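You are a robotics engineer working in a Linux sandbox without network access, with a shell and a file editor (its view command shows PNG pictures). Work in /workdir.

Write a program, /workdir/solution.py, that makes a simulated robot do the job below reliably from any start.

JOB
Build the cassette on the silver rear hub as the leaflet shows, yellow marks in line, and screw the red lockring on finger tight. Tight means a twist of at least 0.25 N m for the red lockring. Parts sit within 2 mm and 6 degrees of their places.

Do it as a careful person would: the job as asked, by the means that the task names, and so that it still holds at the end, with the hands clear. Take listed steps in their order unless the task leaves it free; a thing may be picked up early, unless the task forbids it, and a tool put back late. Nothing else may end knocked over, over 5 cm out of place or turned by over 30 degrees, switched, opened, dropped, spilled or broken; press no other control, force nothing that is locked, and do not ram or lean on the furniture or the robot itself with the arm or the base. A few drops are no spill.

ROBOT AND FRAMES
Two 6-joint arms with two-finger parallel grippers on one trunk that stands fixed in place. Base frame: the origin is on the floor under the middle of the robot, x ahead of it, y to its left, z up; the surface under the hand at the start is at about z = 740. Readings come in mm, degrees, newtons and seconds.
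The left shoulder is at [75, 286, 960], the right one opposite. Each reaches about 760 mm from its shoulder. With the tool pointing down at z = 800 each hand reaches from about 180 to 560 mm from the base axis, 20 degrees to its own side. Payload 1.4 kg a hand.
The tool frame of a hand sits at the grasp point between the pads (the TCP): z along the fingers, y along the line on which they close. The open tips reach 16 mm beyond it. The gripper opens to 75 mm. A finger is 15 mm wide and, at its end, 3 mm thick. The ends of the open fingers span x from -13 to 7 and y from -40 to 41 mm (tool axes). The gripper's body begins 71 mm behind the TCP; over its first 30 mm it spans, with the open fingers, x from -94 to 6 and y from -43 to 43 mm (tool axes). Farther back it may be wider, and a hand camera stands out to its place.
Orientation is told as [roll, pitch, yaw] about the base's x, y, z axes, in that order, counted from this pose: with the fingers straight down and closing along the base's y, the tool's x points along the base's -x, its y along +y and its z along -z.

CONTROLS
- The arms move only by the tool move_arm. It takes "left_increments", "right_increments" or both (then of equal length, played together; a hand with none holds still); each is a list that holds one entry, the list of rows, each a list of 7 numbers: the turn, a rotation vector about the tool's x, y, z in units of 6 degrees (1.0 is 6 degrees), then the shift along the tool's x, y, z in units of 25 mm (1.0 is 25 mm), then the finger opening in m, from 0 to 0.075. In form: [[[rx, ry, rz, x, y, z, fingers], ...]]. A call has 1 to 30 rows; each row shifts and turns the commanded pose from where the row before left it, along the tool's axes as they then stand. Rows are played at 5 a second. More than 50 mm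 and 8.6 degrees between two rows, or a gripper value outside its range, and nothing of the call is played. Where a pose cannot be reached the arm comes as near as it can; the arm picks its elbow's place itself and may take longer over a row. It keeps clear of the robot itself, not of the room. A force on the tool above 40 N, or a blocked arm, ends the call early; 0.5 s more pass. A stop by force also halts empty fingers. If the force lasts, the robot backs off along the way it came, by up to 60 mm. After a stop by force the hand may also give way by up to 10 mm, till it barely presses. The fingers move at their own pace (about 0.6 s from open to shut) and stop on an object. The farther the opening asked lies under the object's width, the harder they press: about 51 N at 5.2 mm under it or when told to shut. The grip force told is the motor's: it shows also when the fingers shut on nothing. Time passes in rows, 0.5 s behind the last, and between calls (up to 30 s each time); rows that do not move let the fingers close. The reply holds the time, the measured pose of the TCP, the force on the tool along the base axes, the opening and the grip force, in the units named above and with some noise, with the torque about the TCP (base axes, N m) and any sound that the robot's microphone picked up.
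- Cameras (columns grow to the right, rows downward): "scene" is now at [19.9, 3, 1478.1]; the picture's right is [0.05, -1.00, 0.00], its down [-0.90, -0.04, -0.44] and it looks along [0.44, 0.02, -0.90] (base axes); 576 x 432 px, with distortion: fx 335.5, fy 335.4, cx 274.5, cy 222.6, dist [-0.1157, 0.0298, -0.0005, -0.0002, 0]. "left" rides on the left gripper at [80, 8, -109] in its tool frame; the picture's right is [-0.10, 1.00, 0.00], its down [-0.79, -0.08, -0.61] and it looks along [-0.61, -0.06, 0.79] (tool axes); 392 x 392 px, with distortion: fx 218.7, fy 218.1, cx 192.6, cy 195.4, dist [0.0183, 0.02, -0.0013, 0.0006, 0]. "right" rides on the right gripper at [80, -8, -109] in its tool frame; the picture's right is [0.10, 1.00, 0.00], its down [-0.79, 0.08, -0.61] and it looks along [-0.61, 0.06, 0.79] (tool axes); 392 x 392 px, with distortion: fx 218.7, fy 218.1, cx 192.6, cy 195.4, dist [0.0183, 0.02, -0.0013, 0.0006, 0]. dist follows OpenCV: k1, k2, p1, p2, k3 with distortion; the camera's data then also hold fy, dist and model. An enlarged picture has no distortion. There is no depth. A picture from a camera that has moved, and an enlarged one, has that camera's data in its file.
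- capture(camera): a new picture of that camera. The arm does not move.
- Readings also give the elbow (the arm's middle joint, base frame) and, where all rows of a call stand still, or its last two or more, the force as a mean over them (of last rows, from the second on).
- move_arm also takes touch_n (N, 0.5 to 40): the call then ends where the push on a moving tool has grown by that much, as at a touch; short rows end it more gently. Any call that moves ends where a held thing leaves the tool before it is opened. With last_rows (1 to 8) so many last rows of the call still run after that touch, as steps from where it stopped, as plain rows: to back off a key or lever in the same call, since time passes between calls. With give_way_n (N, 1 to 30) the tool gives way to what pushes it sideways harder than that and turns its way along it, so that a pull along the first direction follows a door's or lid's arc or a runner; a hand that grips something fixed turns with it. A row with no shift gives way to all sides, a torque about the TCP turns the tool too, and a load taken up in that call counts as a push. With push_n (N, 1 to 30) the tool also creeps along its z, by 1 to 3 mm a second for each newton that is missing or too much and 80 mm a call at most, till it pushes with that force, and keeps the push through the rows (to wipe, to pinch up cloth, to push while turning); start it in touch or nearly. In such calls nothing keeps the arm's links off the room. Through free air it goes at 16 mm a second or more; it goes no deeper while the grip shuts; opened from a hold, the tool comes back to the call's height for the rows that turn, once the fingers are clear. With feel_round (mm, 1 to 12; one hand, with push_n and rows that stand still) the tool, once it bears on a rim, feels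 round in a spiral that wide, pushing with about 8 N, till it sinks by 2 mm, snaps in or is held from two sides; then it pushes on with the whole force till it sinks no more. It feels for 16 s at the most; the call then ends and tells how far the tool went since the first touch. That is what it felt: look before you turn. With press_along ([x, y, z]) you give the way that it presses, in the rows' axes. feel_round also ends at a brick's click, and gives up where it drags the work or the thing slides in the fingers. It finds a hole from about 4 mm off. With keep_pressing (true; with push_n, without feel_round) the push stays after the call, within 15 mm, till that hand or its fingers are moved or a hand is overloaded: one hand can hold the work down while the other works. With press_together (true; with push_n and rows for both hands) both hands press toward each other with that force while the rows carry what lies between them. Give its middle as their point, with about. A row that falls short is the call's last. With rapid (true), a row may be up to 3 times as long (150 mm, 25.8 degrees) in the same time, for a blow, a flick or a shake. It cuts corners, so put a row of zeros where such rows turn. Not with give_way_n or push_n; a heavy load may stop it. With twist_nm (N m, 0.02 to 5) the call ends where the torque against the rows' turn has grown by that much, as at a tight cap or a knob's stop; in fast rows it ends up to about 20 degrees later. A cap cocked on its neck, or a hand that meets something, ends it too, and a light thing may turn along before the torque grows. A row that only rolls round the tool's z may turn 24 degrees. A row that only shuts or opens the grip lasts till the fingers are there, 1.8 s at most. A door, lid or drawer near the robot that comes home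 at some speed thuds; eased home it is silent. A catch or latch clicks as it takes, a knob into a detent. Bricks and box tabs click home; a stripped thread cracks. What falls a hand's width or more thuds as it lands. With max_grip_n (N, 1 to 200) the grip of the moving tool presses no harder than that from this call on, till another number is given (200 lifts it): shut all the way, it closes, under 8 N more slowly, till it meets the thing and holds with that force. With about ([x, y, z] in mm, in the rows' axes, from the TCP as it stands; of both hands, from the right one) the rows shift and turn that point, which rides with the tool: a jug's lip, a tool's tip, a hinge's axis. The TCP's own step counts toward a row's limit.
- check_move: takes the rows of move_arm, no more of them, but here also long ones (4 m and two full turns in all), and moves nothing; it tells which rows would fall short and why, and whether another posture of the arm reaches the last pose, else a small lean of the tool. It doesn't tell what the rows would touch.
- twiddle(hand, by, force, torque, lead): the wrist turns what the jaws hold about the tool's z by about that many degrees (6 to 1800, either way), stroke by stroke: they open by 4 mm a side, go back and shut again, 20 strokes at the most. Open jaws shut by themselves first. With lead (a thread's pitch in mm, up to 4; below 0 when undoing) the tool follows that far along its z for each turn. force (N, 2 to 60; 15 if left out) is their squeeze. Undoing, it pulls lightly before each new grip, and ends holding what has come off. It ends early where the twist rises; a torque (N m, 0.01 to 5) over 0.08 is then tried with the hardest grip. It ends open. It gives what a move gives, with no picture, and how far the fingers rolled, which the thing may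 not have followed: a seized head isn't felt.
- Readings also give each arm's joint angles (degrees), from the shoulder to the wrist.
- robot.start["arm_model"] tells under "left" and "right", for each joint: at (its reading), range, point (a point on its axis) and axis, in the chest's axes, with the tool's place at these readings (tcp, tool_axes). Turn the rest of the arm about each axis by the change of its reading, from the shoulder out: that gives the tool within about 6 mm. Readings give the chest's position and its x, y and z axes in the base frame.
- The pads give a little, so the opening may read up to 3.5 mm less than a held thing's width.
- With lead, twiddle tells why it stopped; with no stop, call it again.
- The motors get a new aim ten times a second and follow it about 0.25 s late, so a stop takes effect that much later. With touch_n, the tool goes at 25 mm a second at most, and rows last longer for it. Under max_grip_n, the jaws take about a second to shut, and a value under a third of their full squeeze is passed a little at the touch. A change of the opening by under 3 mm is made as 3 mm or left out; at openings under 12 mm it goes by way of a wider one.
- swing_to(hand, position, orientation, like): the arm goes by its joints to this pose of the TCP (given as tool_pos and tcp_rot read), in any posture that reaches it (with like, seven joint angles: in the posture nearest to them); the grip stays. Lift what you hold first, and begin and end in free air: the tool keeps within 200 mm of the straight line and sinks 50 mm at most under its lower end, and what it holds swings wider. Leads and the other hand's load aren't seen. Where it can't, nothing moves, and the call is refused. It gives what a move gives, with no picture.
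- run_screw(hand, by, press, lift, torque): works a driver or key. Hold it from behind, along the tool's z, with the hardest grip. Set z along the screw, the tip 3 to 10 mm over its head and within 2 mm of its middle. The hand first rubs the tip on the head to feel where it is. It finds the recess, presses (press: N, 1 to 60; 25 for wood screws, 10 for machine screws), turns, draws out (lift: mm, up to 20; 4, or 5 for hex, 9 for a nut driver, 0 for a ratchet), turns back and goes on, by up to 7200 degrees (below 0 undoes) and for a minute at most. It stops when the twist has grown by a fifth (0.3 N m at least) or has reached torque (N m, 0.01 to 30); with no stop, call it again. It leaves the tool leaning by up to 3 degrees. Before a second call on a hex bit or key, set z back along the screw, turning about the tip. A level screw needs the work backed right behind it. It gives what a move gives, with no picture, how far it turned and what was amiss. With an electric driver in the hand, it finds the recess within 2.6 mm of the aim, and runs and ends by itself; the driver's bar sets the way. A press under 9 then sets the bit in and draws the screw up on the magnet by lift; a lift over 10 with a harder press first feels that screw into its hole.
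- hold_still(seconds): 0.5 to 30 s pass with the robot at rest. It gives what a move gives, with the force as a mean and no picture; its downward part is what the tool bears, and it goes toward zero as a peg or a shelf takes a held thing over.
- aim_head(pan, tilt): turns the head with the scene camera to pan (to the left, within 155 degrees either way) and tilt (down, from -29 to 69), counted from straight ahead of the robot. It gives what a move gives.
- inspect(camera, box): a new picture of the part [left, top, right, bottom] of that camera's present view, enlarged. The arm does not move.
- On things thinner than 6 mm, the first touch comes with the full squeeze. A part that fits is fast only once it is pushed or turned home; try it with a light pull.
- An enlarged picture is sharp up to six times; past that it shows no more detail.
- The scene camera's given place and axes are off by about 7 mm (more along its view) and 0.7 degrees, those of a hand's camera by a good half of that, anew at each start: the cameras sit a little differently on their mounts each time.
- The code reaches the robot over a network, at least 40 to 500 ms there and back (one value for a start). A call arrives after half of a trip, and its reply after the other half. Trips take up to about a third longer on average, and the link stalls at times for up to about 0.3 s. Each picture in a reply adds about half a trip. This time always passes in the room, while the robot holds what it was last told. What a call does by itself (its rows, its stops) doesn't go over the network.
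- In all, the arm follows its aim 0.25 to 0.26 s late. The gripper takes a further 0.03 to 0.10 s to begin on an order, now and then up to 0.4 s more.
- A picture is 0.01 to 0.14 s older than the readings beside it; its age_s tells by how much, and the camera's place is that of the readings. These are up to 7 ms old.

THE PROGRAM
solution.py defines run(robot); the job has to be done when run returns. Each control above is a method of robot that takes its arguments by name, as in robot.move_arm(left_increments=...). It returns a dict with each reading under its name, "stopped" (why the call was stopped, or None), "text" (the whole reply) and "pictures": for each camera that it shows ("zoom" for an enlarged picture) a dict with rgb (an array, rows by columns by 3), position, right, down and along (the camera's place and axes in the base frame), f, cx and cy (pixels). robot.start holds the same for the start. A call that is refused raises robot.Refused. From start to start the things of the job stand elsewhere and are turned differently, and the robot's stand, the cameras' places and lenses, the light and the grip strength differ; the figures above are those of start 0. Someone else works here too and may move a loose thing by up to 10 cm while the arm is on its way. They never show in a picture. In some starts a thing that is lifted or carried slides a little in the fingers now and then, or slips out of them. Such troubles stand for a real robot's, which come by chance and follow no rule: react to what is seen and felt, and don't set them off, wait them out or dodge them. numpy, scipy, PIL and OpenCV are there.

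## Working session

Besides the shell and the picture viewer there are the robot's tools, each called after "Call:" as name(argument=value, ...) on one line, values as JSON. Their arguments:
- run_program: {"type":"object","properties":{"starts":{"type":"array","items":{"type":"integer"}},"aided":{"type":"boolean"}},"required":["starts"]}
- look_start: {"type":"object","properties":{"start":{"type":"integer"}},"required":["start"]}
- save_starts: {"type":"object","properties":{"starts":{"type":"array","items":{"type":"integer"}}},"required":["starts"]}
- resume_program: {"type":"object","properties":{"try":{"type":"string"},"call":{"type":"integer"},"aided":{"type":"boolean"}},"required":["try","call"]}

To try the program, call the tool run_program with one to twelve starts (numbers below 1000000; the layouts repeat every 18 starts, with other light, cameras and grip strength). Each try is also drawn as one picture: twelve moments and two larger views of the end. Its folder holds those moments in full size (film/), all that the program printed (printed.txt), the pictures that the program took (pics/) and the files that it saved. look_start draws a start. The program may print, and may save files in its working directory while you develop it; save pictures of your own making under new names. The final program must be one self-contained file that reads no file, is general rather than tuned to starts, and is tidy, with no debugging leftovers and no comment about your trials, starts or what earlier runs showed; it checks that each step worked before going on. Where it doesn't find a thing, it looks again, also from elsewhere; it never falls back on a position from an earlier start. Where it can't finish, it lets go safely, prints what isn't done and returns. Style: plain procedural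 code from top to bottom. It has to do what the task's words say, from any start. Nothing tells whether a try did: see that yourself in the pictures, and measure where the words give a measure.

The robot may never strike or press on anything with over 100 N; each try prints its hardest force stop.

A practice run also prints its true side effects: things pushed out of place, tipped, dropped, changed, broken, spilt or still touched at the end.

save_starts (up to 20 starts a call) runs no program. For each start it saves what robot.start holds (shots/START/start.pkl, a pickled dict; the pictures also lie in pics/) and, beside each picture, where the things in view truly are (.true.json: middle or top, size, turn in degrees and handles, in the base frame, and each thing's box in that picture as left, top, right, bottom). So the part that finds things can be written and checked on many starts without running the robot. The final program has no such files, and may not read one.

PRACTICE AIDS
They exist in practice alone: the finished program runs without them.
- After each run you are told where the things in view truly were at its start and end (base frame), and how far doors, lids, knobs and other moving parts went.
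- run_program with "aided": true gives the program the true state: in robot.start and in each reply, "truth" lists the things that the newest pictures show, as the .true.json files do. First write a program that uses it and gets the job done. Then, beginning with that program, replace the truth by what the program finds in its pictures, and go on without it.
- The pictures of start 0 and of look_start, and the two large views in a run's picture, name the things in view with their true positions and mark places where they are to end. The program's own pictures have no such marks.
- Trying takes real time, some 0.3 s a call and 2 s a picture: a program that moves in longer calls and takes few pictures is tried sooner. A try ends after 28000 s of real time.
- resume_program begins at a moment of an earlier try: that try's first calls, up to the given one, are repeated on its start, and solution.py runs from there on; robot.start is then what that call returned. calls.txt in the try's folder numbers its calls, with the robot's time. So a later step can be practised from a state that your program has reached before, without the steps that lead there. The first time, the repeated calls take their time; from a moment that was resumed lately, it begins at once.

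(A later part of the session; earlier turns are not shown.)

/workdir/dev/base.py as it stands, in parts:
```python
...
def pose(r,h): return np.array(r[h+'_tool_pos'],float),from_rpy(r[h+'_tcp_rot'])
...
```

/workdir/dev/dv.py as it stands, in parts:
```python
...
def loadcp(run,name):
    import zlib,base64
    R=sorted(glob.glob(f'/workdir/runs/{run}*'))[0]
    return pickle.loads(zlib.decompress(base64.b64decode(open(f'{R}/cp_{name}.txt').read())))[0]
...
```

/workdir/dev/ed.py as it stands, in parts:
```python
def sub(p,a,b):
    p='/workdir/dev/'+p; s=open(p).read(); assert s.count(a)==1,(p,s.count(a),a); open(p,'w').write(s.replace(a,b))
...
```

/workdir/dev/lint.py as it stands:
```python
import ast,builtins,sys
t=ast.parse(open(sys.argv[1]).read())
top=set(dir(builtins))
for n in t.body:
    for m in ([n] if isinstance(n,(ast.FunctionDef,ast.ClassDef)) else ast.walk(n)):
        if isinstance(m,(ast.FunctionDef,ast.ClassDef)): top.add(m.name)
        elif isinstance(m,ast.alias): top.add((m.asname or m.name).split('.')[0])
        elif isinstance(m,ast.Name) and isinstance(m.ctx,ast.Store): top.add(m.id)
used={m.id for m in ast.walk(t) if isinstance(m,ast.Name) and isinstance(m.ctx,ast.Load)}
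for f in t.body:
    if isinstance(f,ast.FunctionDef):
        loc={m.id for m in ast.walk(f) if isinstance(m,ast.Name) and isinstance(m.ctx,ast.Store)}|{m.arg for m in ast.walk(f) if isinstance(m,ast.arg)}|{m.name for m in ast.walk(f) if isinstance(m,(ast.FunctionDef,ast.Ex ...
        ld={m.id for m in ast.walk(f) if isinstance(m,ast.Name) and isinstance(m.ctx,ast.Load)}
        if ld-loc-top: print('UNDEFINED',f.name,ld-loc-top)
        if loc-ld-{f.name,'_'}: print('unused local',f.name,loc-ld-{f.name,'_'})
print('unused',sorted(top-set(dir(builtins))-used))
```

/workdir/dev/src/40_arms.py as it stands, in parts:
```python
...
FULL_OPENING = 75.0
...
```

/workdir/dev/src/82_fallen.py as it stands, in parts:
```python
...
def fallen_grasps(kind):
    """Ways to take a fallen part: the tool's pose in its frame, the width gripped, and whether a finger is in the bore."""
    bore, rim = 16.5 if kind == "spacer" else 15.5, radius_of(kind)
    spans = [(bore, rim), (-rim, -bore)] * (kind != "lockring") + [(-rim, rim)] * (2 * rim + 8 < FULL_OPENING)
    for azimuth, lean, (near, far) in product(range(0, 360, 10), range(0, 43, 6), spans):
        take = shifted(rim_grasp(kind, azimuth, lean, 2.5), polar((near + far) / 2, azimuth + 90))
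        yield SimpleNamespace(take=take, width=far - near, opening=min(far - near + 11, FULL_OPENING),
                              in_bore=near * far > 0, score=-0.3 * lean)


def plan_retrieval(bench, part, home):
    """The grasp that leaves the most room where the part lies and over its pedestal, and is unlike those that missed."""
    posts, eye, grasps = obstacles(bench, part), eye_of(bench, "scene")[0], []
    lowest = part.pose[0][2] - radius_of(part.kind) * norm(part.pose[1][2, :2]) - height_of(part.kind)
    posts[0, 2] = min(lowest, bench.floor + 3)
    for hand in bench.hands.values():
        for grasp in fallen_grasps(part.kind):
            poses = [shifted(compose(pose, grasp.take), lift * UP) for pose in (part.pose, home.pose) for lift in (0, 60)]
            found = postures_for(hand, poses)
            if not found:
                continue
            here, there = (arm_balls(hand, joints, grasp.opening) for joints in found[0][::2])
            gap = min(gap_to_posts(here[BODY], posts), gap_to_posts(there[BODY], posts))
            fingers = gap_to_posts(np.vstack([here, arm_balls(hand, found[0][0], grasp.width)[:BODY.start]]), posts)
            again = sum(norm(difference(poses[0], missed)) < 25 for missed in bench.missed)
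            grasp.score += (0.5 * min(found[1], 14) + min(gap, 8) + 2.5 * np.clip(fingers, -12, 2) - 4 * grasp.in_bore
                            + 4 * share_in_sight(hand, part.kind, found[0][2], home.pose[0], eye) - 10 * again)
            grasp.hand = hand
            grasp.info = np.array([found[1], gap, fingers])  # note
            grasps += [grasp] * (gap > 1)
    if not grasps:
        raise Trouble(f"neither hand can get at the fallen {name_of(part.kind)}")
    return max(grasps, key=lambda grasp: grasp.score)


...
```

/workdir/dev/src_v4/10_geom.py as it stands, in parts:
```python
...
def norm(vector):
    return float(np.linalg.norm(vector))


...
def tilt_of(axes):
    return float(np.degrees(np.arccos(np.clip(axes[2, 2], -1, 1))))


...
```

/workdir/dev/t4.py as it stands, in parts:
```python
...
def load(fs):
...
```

```bash
cd /workdir/dev; cat src/85_placing.py src/88_lockring.py; cat mk.sh t22.py e_drop.py harness.py full.py
```

```text
# ---------------------------------------------------------------- putting a part on the hub

HELD_SHARE = 0.33
ON_HUB_SHARE = 0.5
STRADDLE = 39.0


def look_at_hub(bench, camera, span):
    """A view of the hub, in which the part that is being put on hides what lies behind it."""
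    view = look(bench, camera, bench.hub[0] - 14 * UP, (62 if bench.stack else 45) + span)
    parts = [(hand.held.kind, compose(true_pose(hand), hand.held.grip)) for hand in bench.hands.values() if hand.held]
    parts += [(bench.loose.kind, bench.loose.pose)] if bench.loose else []
    tests = [view["hidden"]] + [hidden_by_part(kind, pose, view["pose"][0]) for kind, pose in parts]
    return {**view, "hidden": lambda points: np.any([test(points) for test in tests], axis=0)}


def sight_hub(bench):
    """Fit the hub anew in the scene camera."""
    outline = hub_outline(bench.stack)
    view = look_at_hub(bench, "scene", 0)
    pose, share = locate([view], outline, bench.hub, [3, 3, 3, 0.3, 0.3, 3], 6)
    note("hub scene", view, [(outline, pose)], share, difference(pose, bench.hub))
    if share < SURE_SHARE:
        raise Trouble("the hub is not where it was")
    bench.hub = pose


def bearings_from_hub(bench, hand, span):
    """Look at the hub with the hand's camera and correct the hand's true pose by it. Gives the view."""
    outline = hub_outline(bench.stack)
    view = look_at_hub(bench, hand.name, span)
    seen, share = locate([view], outline, bench.hub, *leeway(span), spin=min(span / 4, 5))
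    note("hub hand", view, [(outline, seen)], share, difference(seen, bench.hub))
    if share < HELD_SHARE:
        raise Trouble(f"the {hand.name} hand's camera can't make out the hub")
    take_bearings(hand, seen, bench.hub, span)
    eye = eye_of(bench, hand.name)
    return {**view, "pose": eye, "hidden": hidden_by_hands(bench, eye[0])}


def watch_hub(bench, hand, postures):
    """Bring this hand's camera to bear on the hub, out of the way of the other arm's postures."""
    go_and_watch(bench, hand, postures)
    sight_hub(bench)
    bearings_from_hub(bench, hand, 20 if hand.sightings else 50)
    bearings_from_hub(bench, hand, 4)


def settle_by_hub(bench, hand, target, tolerance):
    """Settle at a pose beside the hub, and correct it till the hand's camera agrees."""
    for _ in range(8):
        settle(bench, hand, target)
        bearings_from_hub(bench, hand, 4)
        if (np.abs(target[0] - true_pose(hand)[0]) < tolerance).all():
            return


def sight_held(bench, hand, span):
    """Find the held part near the hub, and so its place in the hand."""
    kind = hand.held.kind
    views = [] if is_pinched(kind) else [bearings_from_hub(bench, hand, span)]
    guess = compose(true_pose(hand), hand.held.grip)
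    views += [look(bench, camera, guess[0], radius_of(kind) + span + 8) for camera in ("scene", OTHER[hand.name])]
    seen, share = fit_part(views, kind, guess, *leeway(span), CLEAR_MARK if span > 10 else None)
    note("held", views, [(part_outline(kind), seen)], share, difference(seen, guess))
    if share < HELD_SHARE or not is_gripping(hand, kind):
        raise Trouble(f"the {name_of(kind)} can't be made out in the hand")
    hand.held.grip = relative(true_pose(hand), seen)
    note("on hub", *held_on_hub(bench, hand))


def over_hub(bench, hand, height, yaw=0.0):
    """The tool's pose that holds the part in line with the hub, its underside this high over the freehub."""
    part = (height + height_of(hand.held.kind)) * UP, hand.held.grasp.tip @ about("z", hand.held.yaw + yaw)
    return compose(compose(bench.hub, part), inverse(hand.held.grip))


def held_on_hub(bench, hand):
    """Where the held part's underside is in the hub's frame, and how far it is turned out of line."""
    place, axes = relative(bench.hub, compose(true_pose(hand), hand.held.grip))
    return place - height_of(hand.held.kind) * axes[:, 2], turn_vector(hand.held.grasp.tip.T @ axes @ about("z", -hand.held.yaw))


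def line_up(bench, hand):
    """Bring the held part in line with the hub, just over the freehub."""
    for _ in range(6):
        settle(bench, hand, over_hub(bench, hand, 3))
        sight_held(bench, hand, 3)
        place, rotation = held_on_hub(bench, hand)
        if norm(place[:2]) < 0.9 and norm(rotation[:2]) < 1.5 and (abs(rotation[2]) < 0.7 or hand.held.kind not in SPROCKETS):
            return


def lower(bench, hand, start, end, step=0.6, circling=0.0, twisting=0.0, aside=(0, 0, 0)):
    """Lower the held part with a tremble, circling and twisting that much, with the aim that far aside.
    Gives the place it has got to in the hub's frame."""
    def aim_at(height, yaw=0.0, shift=0.0):
        return reading_for(hand, shifted(over_hub(bench, hand, height, yaw), bench.hub[1] @ aside + shift))

    heights = np.linspace(start, end, max(int(abs(start - end) / step), 18 if circling else 6))
    aims = [aim_at(height, twisting * np.sin(0.7 * row), polar(circling, 47 * row)) for row, height in enumerate(heights)]
    play(bench, hand, trembling(hand, aims + [aim_at(end)] * 4, [1.4] * len(aims) + [1.2, 1.0, 0.8, 0]))
    note("lower", end, *held_on_hub(bench, hand), hand.force)
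    return held_on_hub(bench, hand)[0]


def slide_on(bench, hand):
    """Work the held part onto the splines and down to where it can be let go. Tells whether it went on.
    A part that bears on the freehub's rim skates aside as the arm gives, so the aim is set against that."""
    goal = release_height(bench, hand.held.kind)
    entered = max(goal, -2.4)
    place, aside = lower(bench, hand, 3, -8), np.zeros(3)
    for circling, twisting in ((1.0, 1.0), (1.5, 1.5), (2.5, 2.5)):
        if place[2] > entered:
            aside -= place * [1, 1, 0]
            place = lower(bench, hand, -8, -8, circling=circling, twisting=twisting, aside=aside)
    if place[2] < entered and goal < -6:
        lower(bench, hand, -8, min(goal - 0.5, -8), 1.2)
    elif aside.any():
        glide(bench, hand, over_hub(bench, hand, -8))
    sight_held(bench, hand, 3)
    place, _ = held_on_hub(bench, hand)
    return place[2] < -1.9 and norm(place[:2]) < 1.6


def let_go(bench, hand, way_out):
    """Open the fingers and draw them away from the part. Under a pinched one they have only the room that the stack leaves."""
    kind = hand.held.kind
    bench.loose, hand.held = SimpleNamespace(kind=kind, pose=compose(true_pose(hand), hand.held.grip)), None
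    opening = min(FULL_OPENING, 2 * radius_of(kind) + 12)
    play(bench, hand, [], (8.0 if bench.stack else PINCH_OPENING) if is_pinched(kind) else opening, rest=3)
    aims = [shifted(hand.aim, share * way_out) for share in np.linspace(0.15, 1, 10) ** 1.5]
    play(bench, hand, trembling(hand, aims, np.linspace(1.3, 0, 10)), rest=1)


def sight_on_hub(bench, kind, cameras):
    """The pose of a part that has been let go on the freehub, or None if it isn't seen there."""
    level = stack_top(bench.stack) + height_of(kind)
    views = [look(bench, camera, bench.hub[0] + (level + 3) * UP, radius_of(kind) + 16) for camera in cameras]
    fits = []
    for rise in np.arange(0, 3 - level, 3.0).tolist() or [0]:
        outline = on_hub_outline(kind, level + rise)
        for tip in [np.zeros(3), *polar(9, np.arange(0, 360, 45))]:
            guess = compose(bench.hub, ((level + rise) * UP, turn(tip)))
            fits.append(refine(views, outline, guess, [1, 1, 4, 4, 4, 3]))
        if max(share for _, share in fits) > 0.7:
            break
    seen, share = max(fits, key=lambda fit: fit[1])
    note("seated", views, [(outline, seen)], share, relative(bench.hub, seen)[0] - level * UP, turn_vector(relative(bench.hub, seen)[1]))
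    return seen if share > ON_HUB_SHARE else None


def press_flat(bench, hand, part):
    """Press a part that has stuck on the splines down onto the stack, with a fingertip on each side of the freehub."""
    def straddling(axes, height):
        return bench.hub[0] + height * UP - axes @ FINGER_CORNER, axes

    posts, choices = obstacles(bench), []
    high, seat = relative(bench.hub, part.pose)[0][2] + 4, stack_top(bench.stack) + height_of(part.kind)
    for azimuth, lean in product(range(0, 360, 10), range(5, 46, 5)):
        axes = leaning(azimuth, lean)
        found = postures_for(hand, [straddling(axes, height) for height in (seat, seat - 20, 30)])
        if found and gap_to_posts(arm_balls(hand, found[0][0], STRADDLE)[BODY], posts) > 8:
            choices.append((100 * abs(axes[:, 1] @ part.pose[1][:, 2]) + 0.5 * min(found[1], 12) - 0.1 * lean, axes, found[0]))
    if not choices:
        raise Trouble(f"the {hand.name} hand can't press the {name_of(part.kind)} down")
    _, axes, postures = max(choices, key=lambda choice: choice[0])
    watch_hub(bench, bench.hands[OTHER[hand.name]], postures)
    travel(bench, hand, straddling(axes, 30), STRADDLE)
    bearings_from_hub(bench, hand, 12)
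    settle_by_hub(bench, hand, straddling(axes, max(high + 6, 4)), 1.5)
    heights = np.r_[np.arange(max(high + 6, 4), seat - 20, -2.0), np.full(6, seat - 20)]
    play(bench, hand, trembling(hand, [reading_for(hand, straddling(axes, height)) for height in heights], 1.2))
    glide(bench, hand, straddling(axes, 30))


def see_seated(bench, hand, kind):
    """See that the part lies flat on the stack, and press it down where it doesn't."""
    for presses_left in (3, 2, 1, 0):
        seen = sight_on_hub(bench, kind, ("scene", OTHER[hand.name]))
        if seen is None:
            raise Trouble(f"the {name_of(kind)} can't be made out on the hub")
        bench.loose, (place, axes) = SimpleNamespace(kind=kind, pose=seen), relative(bench.hub, seen)
        if kind == "lockring" or abs(place[2] - stack_top(bench.stack + [kind])) < 1.8 and tilt_of(axes) < 3:
            return
        if presses_left:
            press_flat(bench, hand, bench.loose)
    raise Trouble(f"the {name_of(kind)} doesn't lie flat on the stack")


def room_on_hub(bench, hand, yaw):
    """The room that the arm has to lower the held part when that is turned this far out of line."""
    if abs(wrap(yaw - askew_of(hand.held))) > 30:
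        return -np.inf
    heights = (19, release_height(bench, hand.held.kind))
    return min(room_of(posture_for(hand, over_hub(bench, hand, height, yaw - hand.held.yaw))) for height in heights)


def approach(bench, hand, yaw):
    """Come down to just over the axle, with the held part turned this far out of line."""
    hand.held.yaw = yaw
    settle(bench, hand, over_hub(bench, hand, 19), trust=0.8)
    sight_held(bench, hand, 5)


def pinch_anew(bench, hand):
    """Rest a sprocket that sits askew in the fingers on top of the splines, and pinch it further round."""
    askew = askew_of(hand.held)
    yaws = [yaw for yaw in askew + np.arange(-28, 29, 2) if abs(yaw) > 6 and room_on_hub(bench, hand, yaw) > 1] or [askew]
    approach(bench, hand, min(yaws, key=abs))
    swing = min(np.subtract(yaws, hand.held.yaw), key=lambda swing: abs(swing - askew))
    line_up(bench, hand)
    lower(bench, hand, 3, -3)
    resting = compose(true_pose(hand), hand.held.grip)
    play(bench, hand, [], 36.0, rest=3)
    play(bench, hand, trembling(hand, [reading_for(hand, over_hub(bench, hand, 3, yaw)) for yaw in np.linspace(0, swing, 14)], 1.5))
    for height in (3, 1, 0):
        settle(bench, hand, over_hub(bench, hand, height, swing), trust=0.7)
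    hand.held.grip = relative(true_pose(hand), resting)
    play(bench, hand, [], 0.0, rest=5, max_grip_n=200)
    lower(bench, hand, 0, 19, 2.0)
    sight_held(bench, hand, 12)


def carry_to_hub(bench, hand):
    """Bring the held part over the hub with its mark to the stripe."""
    hand.held.yaw = askew_of(hand.held)
    travel(bench, hand, over_hub(bench, hand, 36))
    sight_held(bench, hand, 20)
    for _ in range(8):
        if room_on_hub(bench, hand, 0) > -1:
            return approach(bench, hand, 0.0)
        if is_pinched(hand.held.kind):
            pinch_anew(bench, hand)
    raise Trouble(f"the {name_of(hand.held.kind)} sits too far askew in the fingers")


def put_on_splines(bench, hand):
    """Slide the held sprocket or spacer onto the freehub and let it go."""
    for _ in range(3):
        line_up(bench, hand)
        if slide_on(bench, hand):
            return let_go(bench, hand, bench.hub[1] @ hand.held.grasp.way_out)
    raise Trouble(f"the {name_of(hand.held.kind)} doesn't go onto the splines")
# ---------------------------------------------------------------- screwing the lockring on
# The arms can't stand upright over the hub, so a leaning hand turns the ring in strokes round the hub's axis.

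THREAD_PITCH = 1.0
TIGHTENING_TWIST = 0.6
STROKE_STEP = 5
STROKE_OPENING = 58.0
SEATED_RING_TOP = stack_top(LEAFLET_ORDER[:-1]) + rim_height_of("lockring")


def start_thread(bench, hand):
    """Set the held lockring on the freehub and turn it in under a light push, as far as the arm allows."""
    line_up(bench, hand)
    lower(bench, hand, 3, -3)
    aims = []
    for angle in range(4, 61, 4):
        pose = over_hub(bench, hand, -3, -angle)
        if room_of(posture_for(hand, pose)) < 5 or room_of(posture_for(hand, shifted(pose, 45 * UP))) < 2:
            break
        aims.append(reading_for(hand, pose))
    play(bench, hand, aims, rest=1, twist_nm=TIGHTENING_TWIST)
    sight_held(bench, hand, 3)
    place, rotation = held_on_hub(bench, hand)
    if norm(place[:2]) > 1.6 or place[2] > 4 or norm(rotation[:2]) > 4:
        raise Trouble("the lockring doesn't sit on its thread")
    let_go(bench, hand, 45 * UP)


def ring_grasp(bench, top, azimuth, lean):
    return compose((bench.hub[0] + top * bench.hub[1][:, 2], np.eye(3)), rim_grasp("lockring", azimuth, lean, TIP_DEPTH["lockring"]))


def plan_strokes(bench):
    """The hand, its lean and its azimuths, clockwise, for a long stroke that has room."""
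    posts, plans = obstacles(bench), []
    for hand, lean in product(bench.hands.values(), range(10, 46, 5)):
        azimuths, rooms = list(range(180, -180, -STROKE_STEP)), []
        for azimuth in azimuths:
            joints = posture_for(hand, ring_grasp(bench, SEATED_RING_TOP + 5, azimuth, lean))
            free = gap_to_posts(arm_balls(hand, joints, STROKE_OPENING)[BODY], posts) > 15
            rooms.append(room_of(joints) * free)
        for first, count in product(range(len(azimuths) - 26), range(6, 27)):
            if min(rooms[first:first + count]) > 5:
                score = count + 0.5 * min(rooms[first], 16) - 0.15 * lean
                plans.append((score, hand, lean, azimuths[first:first + count]))
    if not plans:
        raise Trouble("neither hand has room to turn the lockring")
    return max(plans, key=lambda plan: plan[0])[1:]


def sight_ring(bench, hand, span):
    """Correct the hand's true pose by the cassette, and give the height of the lockring's top over the freehub."""
    view, outline = bearings_from_hub(bench, hand, span), part_outline("lockring")
    guesses = [compose(bench.hub, ((SEATED_RING_TOP + rise) * UP, np.eye(3))) for rise in range(0, 9, 2)]
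    seen, share = max((refine([view], outline, guess, [0.5, 0.5, 3, 0.5, 0.5, 0.5]) for guess in guesses), key=lambda fit: fit[1])
    note("ring", view, [(outline, seen)], share, relative(bench.hub, seen)[0])
    if share < SURE_SHARE:
        raise Trouble("the lockring can't be made out on the hub")
    return relative(bench.hub, seen)[0][2]


def stroke(bench, hand, top, lean, azimuths):
    """Take hold of the ring, turn it, and swing back. Gives how far it turned, and whether the twist stopped it."""
    spare = np.clip(top - SEATED_RING_TOP, 0, 3) / 2
    start = ring_grasp(bench, top - spare, azimuths[0], lean)
    settle_by_hub(bench, hand, start, [2.0, 2.0, 0.9 + spare])
    with suppress(Trouble):
        play(bench, hand, [], 0.0, rest=3, max_grip_n=200)
    reached, resisted = 0, False
    note("ring grip", hand.width, true_pose(hand)[0] - start[0])
    correction = joints_for(hand.side, reading_for(hand, start)) - posture_for(hand, start)

    def aim_at(azimuth, rise):
        return pose_at(hand.side, posture_for(hand, ring_grasp(bench, top - spare + rise, azimuth, lean)) + correction)

    if is_gripping(hand, "lockring"):
        sinking = [aim_at(azimuth, THREAD_PITCH * (azimuth - azimuths[0]) / 360 - 0.5) for azimuth in azimuths[1:]]
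        with suppress(Trouble):
            resisted = play(bench, hand, sinking, twist_nm=TIGHTENING_TWIST) and is_gripping(hand, "lockring")
        reached = int(np.argmin([norm(turn_vector(aim_at(a, 0)[1].T @ hand.read[1])) for a in azimuths]))
        note("stroke", reached * STROKE_STEP, resisted, hand.width, hand.force, hand.torque * 100)
    play(bench, hand, [hand.aim] * 3 + [aim_at(azimuth, 4) for azimuth in azimuths[reached::-1]], STROKE_OPENING)
    return reached * STROKE_STEP, resisted


def screw_down(bench):
    """Turn the lockring till it is down on the cassette and meets the tightening twist, and does so again."""
    hand, lean, azimuths = plan_strokes(bench)
    note("strokes", hand.name, lean, azimuths[0], azimuths[-1])
    top = stack_top(LEAFLET_ORDER) + 1
    park(bench, bench.hands[OTHER[hand.name]])
    travel(bench, hand, ring_grasp(bench, top + 30, azimuths[0], lean), STROKE_OPENING)
    top = sight_ring(bench, hand, 15)
    glide(bench, hand, ring_grasp(bench, top + 8, azimuths[0], lean))
    top = lowest = sight_ring(bench, hand, 4)
    idle = stops = 0
    while idle < 14:
        turned_by, resisted = stroke(bench, hand, top, lean, azimuths)
        top = sight_ring(bench, hand, 4)
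        stops = (stops if turned_by < 30 else 0) + (resisted and top < SEATED_RING_TOP + 1.2)
        if stops == 2:
            glide(bench, hand, shifted(true_pose(hand), 40 * UP))
            return
        idle, lowest = (0, top) if top < lowest - 0.6 else (idle + 1, lowest)
    raise Trouble("the lockring doesn't draw down tight")
#!/bin/bash
# mk.sh experiment.py [run:checkpoint:stop ...]
cd /workdir; for f in dev/src/*.py; do cat $f; echo; echo; done > solution.py; cat dev/harness.py dev/steps.py $1 >> solution.py
shift; echo "STATES=[]" >> solution.py
for a in "$@"; do IFS=: read r c s <<< "$a"; echo "STATES.append(('$(cat runs/$r/cp_$c.txt)',(${s:-99},${c#*_})))" >> solution.py; grep "CHECKPOINT $c " runs/$r/log.txt | sed "s/^/$r /"; done; python3 -m py_compile solution.py
from dv import *
for (run,cp),(p,home) in pickle.load(open('fallen.pkl','rb')).items():
    b=loadcp(run,cp); b.missed=[]; x,y,l=home.pose[0]; b.posts=b.posts[:-1]+[(x,y,l+2,14.5),(x,y,l-2,20)]
    t=time.time(); g=plan_retrieval(b,p,home); T=compose(p.pose,g.take)
    print(run,p.kind,g.hand.name,'bore',g.in_bore,'room,gap,fingers',g.info,'lean',round(tilt_of(-g.take[1])),'closing slope',T[1][2,1].round(2),'t',round(time.time()-t,1))
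def brief(bench,kind,tag):
    r=bench.robot.capture(camera='scene')
    for t in r.get('truth',[]):
        if t['tilt']>2 or t['centre'][2]<765: note('TRUTH',tag,t['name'],t['centre'],t['yaw'],t['tilt'])
def run(robot):
    bench=new_bench(robot); seed=int(abs(robot.start['left_tool_pos'][0]*10)); rnd=np.random.default_rng(seed)
    stand_back(bench)
    for hand in bench.hands.values(): calibrate_camera(bench,hand)
    take_stock(bench)
    for hand in bench.hands.values():
        other=bench.hands[OTHER[hand.name]]; watch_hub(bench,hand,[joints_for(other.side,other.read)])
    kinds=[28,24,21,19,17,15,13,11,'spacer','spacer']
    for i in rnd.permutation(len(kinds))[:4]:
        kind=kinds[i]; bench.grasp=None
        fetch(bench,kind); hand=bench.grasp.hand
        way=[pose_at(hand.side,j) for j in free_way(bench,hand,joints_for(hand.side,hand.aim),posture_for(hand,over_hub(bench,hand,36)))]
        n=int(rnd.integers(3,8))
        with suppress(Trouble): play(bench,hand,way[:n],[0]*(n-1)+[75.]); play(bench,hand,[],rest=3)
        set_true_pose(hand,pose_of(hand,joints_for(hand.side,hand.read)))
        if is_pinched(kind): play(bench,hand,line(hand.aim,shifted(hand.aim,30*backward_of(hand.aim)+15*UP)),rest=2)
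        hand.held=None; note('DROP',kind,n); brief(bench,kind,'dropped'); checkpoint(bench,f'drop{kind}_1')
        for tries in range(3):
            try:
                take_stock(bench)
                if len(bench.parts)==15: note('RESULT ok',kind,tries); break
                note('RESULT missing',kind); tries=2; return
            except Trouble as t: note('TROUBLE',t); brief(bench,kind,'trouble')
        else: note('RESULT failed',kind); return
        brief(bench,kind,'after')
import pickle,time,base64,zlib,os
np.set_printoptions(precision=1,suppress=True,linewidth=200)
DEV=SimpleNamespace(n=0,calls=0,clock=0,save=True,log=open('log.txt','w'),texts=open('texts.txt','w'))
def fmt(v):
    return f'{v:.2f}' if isinstance(v,(float,np.floating)) else str(v)
def note(tag,*a):
    if a and isinstance(a[0],(dict,list)):
        views,items=a[:2]; a=a[2:]; name=tag
        for view in views if isinstance(views,list) else [views]:
            DEV.n+=1; tag=f'{name} #{DEV.n}'
            os.makedirs('fit',exist_ok=True)
            im=((view['image']/255.)**.7*255).astype(np.uint8); im=cv2.resize(im,None,fx=1.5,fy=1.5,interpolation=cv2.INTER_CUBIC)
            for outline,pose in items:
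                P,u,n,w=projected_edges(view,outline,pose)
                if len(P):
                    o,s=nearest_edges(view,u,n,1.5)
                    for p,b,c in zip(u,o,s): cv2.circle(im,tuple(int(round((v+.5)*12-4)) for v in p),7,(0,255,0) if abs(b)<.8 and c>.3 else (255,0,0),-1,cv2.LINE_AA,3)
            cv2.putText(im,tag,(5,18),0,.6,(255,255,0),2); cv2.imwrite(f'fit_{DEV.n:03d}.jpg',im[...,::-1])
            pickle.dump(({k:v for k,v in view.items() if k not in('image','edge maps','hidden')},view['image'].astype(np.uint8),[p for _,p in items]),open(f'fit_{DEV.n:03d}.pkl','wb'))
    print(f'[{DEV.calls} {DEV.clock:.0f}s]',tag,*map(fmt,a),file=DEV.log,flush=True)
class Counting:
    def __init__(s,r): s.r=r; s.start=r.start; s.Refused=r.Refused
    def __getattr__(s,k):
        def f(**kw):
            r=getattr(s.r,k)(**kw); DEV.calls+=1; DEV.clock=r.get('clock',DEV.clock); DEV.last=r
            if r.get('stopped'): note('STOPPED',r['stopped'])
            if k=='move_arm':
                t=r['text']; i=t.find('clock'); h=' '.join(t[:i].split())
                j=[l for l in t[i:].split('\n') if l.strip() and not l.startswith(('clock','left_','right_','chest','head'))]
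                print(DEV.calls,h,j,file=DEV.texts,flush=True)
            return r
        return f
def checkpoint(bench,name,**extra):
    robot,bench.robot=bench.robot,None; L=bench.lenses
    bench.lenses={k:{**v,'image':np.zeros(v['image'].shape,np.uint8)} for k,v in L.items()}
    open(f'cp_{name}.txt','w').write(base64.b64encode(zlib.compress(pickle.dumps((bench,extra,DEV.calls)))).decode())
    bench.robot,bench.lenses=robot,L; note('CHECKPOINT',name,DEV.calls)
def restore(robot):
    r=robot.hold_still(seconds=0.5)
    S=[(pickle.loads(zlib.decompress(base64.b64decode(s))),stop) for s,stop in STATES]
    (bench,extra,DEV.calls),DEV.stop=min(S,key=lambda s:sum(norm(h.read[0]-r[h.name+'_tool_pos']) for h in s[0][0].hands.values())); bench.robot=Counting(robot); DEV.calls+=1
    for h in bench.hands.values():
        if h.held:
            h.held.__dict__.setdefault('yaw',0.); h.held.__dict__.setdefault('bearings',(h.shift,h.twist))
            if not hasattr(h.held,'home'): h.held.home=h.held.part.pose
    DEV.first_failures=extra.get('failures',0)
    bench.stack=[k[0] if isinstance(k,tuple) else k for k in bench.stack]
    for k in ('loose','grasp'): bench.__dict__.setdefault(k,None)
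    bench.__dict__.setdefault('missed',[])
    if not hasattr(bench,'homes'):
        bench.homes=[SimpleNamespace(kind=p.kind,pose=p.pose) for p in bench.parts]+[SimpleNamespace(kind=h.held.kind,pose=h.held.home) for h in bench.hands.values() if h.held]
    return bench,SimpleNamespace(**extra)
def snap(bench,cam,centre,radius,tag='snap'):
    note(tag,look(bench,cam,centre,radius),[])
_stp=learn_true_pose
def learn_true_pose(hand,pose):
    _stp(hand,pose)
    with open('pairs.txt','a') as f: print(hand.side,int(hand.held is not None),DEV.calls,*np.r_[hand.read[0],turn_vector(hand.read[1]),pose[0],turn_vector(pose[1])].round(3),file=f)
def truth(bench,*names):
    r=bench.robot.capture(camera='scene')
    for t in r.get('truth',[]):
        if any(n in str(t.get('name',t)) for n in names): note('TRUTH',str({k:v for k,v in t.items() if k not in('box','size','handles')}))
TRIES=4
```

```bash
cd /workdir/dev; cat ed.py; python3 - <<'E'
from ed import *
sub('src/82_fallen.py','''    spans = [(bore, rim), (-rim, -bore)] * (kind != "lockring") + [(-rim, rim)] * (2 * rim + 8 < FULL_OPENING)
''','''    spans = [] if kind == "lockring" else [(bore, rim), (-rim, -bore)]
    spans += [(-rim, rim)] if 2 * rim + 8 < FULL_OPENING else []
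''')
sub('src/82_fallen.py','''            grasps += [grasp] * (gap > 1)
''','''            if gap > 1:
                grasps.append(grasp)
''')
E
grep -n "\] \* (" src/*.py; python3 t22.py
```

```text
def sub(p,a,b):
    p='/workdir/dev/'+p; s=open(p).read(); assert s.count(a)==1,(p,s.count(a),a); open(p,'w').write(s.replace(a,b))
def redef(p,name,new):
    import re
    p='/workdir/dev/'+p; s=open(p).read()
    m=re.search(r'^def '+name+r'\(.*?(?=^\S|\Z)',s.replace('\ndef '+name+'(','\ndef '+name+'('),re.S|re.M) if 0 else None
    i=s.index('def '+name+'(') if s.startswith('def '+name+'(') else s.index('\ndef '+name+'(')+1
    m=re.compile(r'\n(?=[^\s])').search(s,i); j=m.start()+1 if m else len(s)
    tail='\n\n\n' if m else '\n'
    open(p,'w').write(s[:i]+(new.strip('\n')+tail if new.strip() else '')+s[j:])
src/30_shapes.py:141:        edges = [top, arc(4.85, 7.44, 10, 0.5, bearing(eye) + 180, 70)] + [stripe] * (abs(bearing(eye)) < 40)
src/60_travel.py:48:    marks = length[-1] * (shares - 0.06 * np.sin(2 * np.pi * shares))
src/80_picking.py:51:    lever = target[0] + target[1][:, 2] * (16 - pinch_depth(part.kind) / 2) - (part.pose[0] - 20 * back - 2 * UP)
044_start61 spacer right bore True room,gap,fingers [16.86  3.53 -0.62] lean 42 closing slope 0.35 t 0.4
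044_start61 15 right bore False room,gap,fingers [30.17  9.96  2.2 ] lean 12 closing slope 0.32 t 1.1
044_start62 17 right bore True room,gap,fingers [13.78 22.3   0.83] lean 30 closing slope 0.3 t 0.3
044_start63 15 left bore True room,gap,fingers [14.   13.45  3.48] lean 24 closing slope 0.31 t 0.8
044_start69 17 right bore True room,gap,fingers [15.86 15.63  5.03] lean 0 closing slope -0.02 t 0.6
044_start73 15 right bore True room,gap,fingers [13.75  8.63  8.63] lean 6 closing slope 0.22 t 1.3
```

```bash
cd /workdir/dev; cat dv.py; cat > t23.py <<'E'
from dv import *
for (run,cp),(p,home) in pickle.load(open('fallen.pkl','rb')).items():
    b=loadcp(run,cp); print(run,cp,p.kind,p.pose[0].round(1),round(tilt_of(p.pose[1])),'home',home.pose[0].round(1),'floor',round(b.floor,1))
    for o in b.parts:
        d=norm((o.pose[0]-p.pose[0])[:2])
        if d<110: print('   ',o.kind,o.pose[0].round(1),round(d))
E
python3 t23.py
```

```text
import sys,glob,json,pickle,time
sys.path.insert(0,'/workdir/dev')
for f in sorted(glob.glob('/workdir/dev/src/*.py')): exec(compile(open(f).read(),f,'exec'))
from plot import panel,grid
from PIL import Image
np.set_printoptions(precision=2,suppress=True,linewidth=180)
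def loadpic(f):
    p=json.load(open(f.replace('.png','.json')))
    p={k:(np.array(v) if isinstance(v,list) else v) for k,v in p.items()}
    p['rgb']=np.array(Image.open(f).convert('RGB')); return p
def loadview(f):
    p=loadpic(f); return make_view(p,camera_pose(p))
def overlay(view,items,sc=1.5,gam=.7,rad=6):
    im=cv2.resize(((view['image']/255.)**gam*255).astype(np.uint8),None,fx=sc,fy=sc,interpolation=cv2.INTER_CUBIC)
    for outline,pose in items:
        P,u,n,w=projected_edges(view,outline,pose)
        if not len(P): continue
        o,s=nearest_edges(view,u,n,1.5)
        for a,b,c in zip(u,o,s):
            cv2.circle(im,tuple(int(round((v+.5)*sc*8-4)) for v in a),rad,(0,255,0) if abs(b)<.8 and c>.3 else (255,0,0),-1,cv2.LINE_AA,3)
    return im
def fit_shape(views,poses,make,th,free,slack,reaches=(3,2,1.5,1.5)):
    """alternate: linearised joint fit of shape and poses"""
    th=dict(th); poses=list(poses)
    for reach in reaches:
        rows=[];nv=len(views);nf=len(free)
        for j,(v,p) in enumerate(zip(views,poses)):
            eye=(v['pose'][0]-p[0])@p[1]; E=make(th)(eye)
            X=E[:,:3]@p[1].T+p[0]; u=project(v,X); t=project(v,X+.01*E[:,3:6]@p[1].T)-u; n=unit(t[:,::-1]*[1,-1]+1e-12)
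            ok=in_picture(v,u,3)&(E[:,6]>0)
            o,s=nearest_edges(v,u,n,reach)
            pull=np.column_stack([((project(v,X+d)-u)*n).sum(1)*100 for d in np.eye(3)*.01])
            J=np.zeros((len(X),nf+6*nv)); J[:,nf+6*j:nf+6*j+6]=np.c_[pull,np.radians(np.cross(X-p[0],pull))]
            for k,key in enumerate(free):
                t2=dict(th);t2[key]+=1e-6; E2=make(t2)(eye)
                J[:,k]=(((E2[:,:3]-E[:,:3])@p[1].T)*pull).sum(1)*1e6
            rows.append(np.c_[J,o,s*E[:,6]][ok])
        A=np.vstack(rows);J,o,w=A[:,:-2],A[:,-2],A[:,-1];x=np.zeros(J.shape[1])
        K=np.diag(np.r_[np.ones(nf)*.3,np.tile(1/np.array(slack,float)**2,nv)])
        for sp in np.geomspace(reach,.4,8):
            W=J.T*(w/(1+((o-J@x)/sp)**2)**1.5); x=np.linalg.solve(W@J+K,W@o)
        for k,key in enumerate(free): th[key]=float(th[key]+x[k])
        poses=[(p[0]+x[nf+6*j:][:3],turn(x[nf+6*j+3:][:3])@p[1]) for j,p in enumerate(poses)]
    print({k:round(v,2) for k,v in th.items()},'share',round(float((w*(abs(o-J@x)<.8)).sum()/w.sum()),2))
    return th,poses
def loadfit(run,n):
    R=sorted(glob.glob(f'/workdir/runs/{run}*'))[0]
    v,im,poses=pickle.load(open(f'{R}/fit_{n:03d}.pkl','rb')); v['image']=im.astype(np.float32); v['hidden']=None; return v,poses[0] if poses else None
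def loadcp(run,name):
    import zlib,base64
    R=sorted(glob.glob(f'/workdir/runs/{run}*'))[0]
    return pickle.loads(zlib.decompress(base64.b64decode(open(f'{R}/cp_{name}.txt').read())))[0]
def note(*a): pass
044_start61 dropspacer_1 spacer [ 426.6 -172.7  767.1] 44 home [ 410.2 -178.5  781.3] floor 757.8
    17 [ 515.3 -192.9  779.1] 91
    spacer [ 410.3 -253.2  780.7] 82
    spacer [ 325.1 -178.5  780.9] 102
044_start61 drop15_1 15 [349.   38.6 776.1] 34 home [339.8  46.1 778.7] floor 757.8
044_start62 drop17_1 17 [566.3 -22.1 776.4] 25 home [562.8 -88.4 781.6] floor 759.3
044_start63 drop15_1 15 [424.2  69.8 762.8] 25 home [394.4  88.7 768.3] floor 747.1
044_start69 drop17_1 17 [ 461.2 -138.3  776.2] 22 home [ 460.5 -201.   781.9] floor 758.0
044_start73 drop15_1 15 [382.1  56.  765.9] 20 home [345.   82.  772.7] floor 751.7
```

```bash
cd /workdir; dev/mk.sh dev/full.py; python3 dev/lint.py solution.py; cat dev/stat.py; cat dev/log.sh dev/around.sh; df -h /workdir | tail -1
```

```text
unused local finger_outline {'eye'}
unused local pick {None}
unused local take_fallen {None}
unused local retrieve {None}
unused local note {'w'}
unused ['restore', 'run', 'snap', 'time', 'turned']
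import sys,glob,re,numpy as np
np.set_printoptions(precision=1,suppress=True,linewidth=200)
def vecs(l): return [np.array(v.split(),float) for v in re.findall(r'\[([-\d. e+]+)\]',l[l.index(']')+1:])]
for R in sorted(glob.glob(f'/workdir/runs/{sys.argv[1]}*')):
    out=[];kind=None;mins={};first=False;L=0
    for l in open(R+'/log.txt'):
        w=l.split()
        if len(w)<3: continue
        if w[2]=='PART': kind=w[3]; first=True; L=0
        m=re.search(r'\] (held|sight|hub hand|hub scene|seated|ring) #(\d+) ([\d.]+)',l)
        if m:
            k,n,s=m.group(1),m.group(2),float(m.group(3))
            if s<mins.get(k,(9,))[0]: mins[k]=(s,n)
            if k=='held':
                d=vecs(l)[0]
                lim=(16,6) if first and kind in('28','24','21','19') else (3,3)
                if np.linalg.norm(d[:3])>lim[0] or np.linalg.norm(d[3:5 if kind in('spacer','lockring') else 6])>lim[1]: out.append(f'{kind}#{n}{"f"*first}{d}')
                first=False
            if k=='seated':
                a,b=vecs(l)
                if abs(a[2])>1.5 or np.linalg.norm(b[:2])>2.5: out.append(f'SEAT {kind}#{n} {a[2]} {b[:2]}')
        if w[2]=='lower' and w[3]=='-8':
            L+=1
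            if L>3: out.append(f'L{kind}')
    print(R[-7:],' '.join(f'{k} {s}#{n}' for k,(s,n) in mins.items())); print('    ',re.sub(r' +',' ','; '.join(out)))
#!/bin/bash
# log.sh run [pattern to drop]
R=$(ls -d /workdir/runs/$1* | head -1); cat $R/log.txt | grep -Ev "${2:-zzzz}" | sed 's/  */ /g;s/\[ /[/g;s/ \]/]/g'; tail -2 $R/printed.txt
#!/bin/bash
# around.sh run pattern before after
/workdir/dev/log.sh $1 'found|TRUTH|hub scene' | grep -B${3:-12} -A${4:-3} -E "${2:-TROUBLE}" | cut -c1-130
/dev/vda        252G   22G   60G  27% /
```

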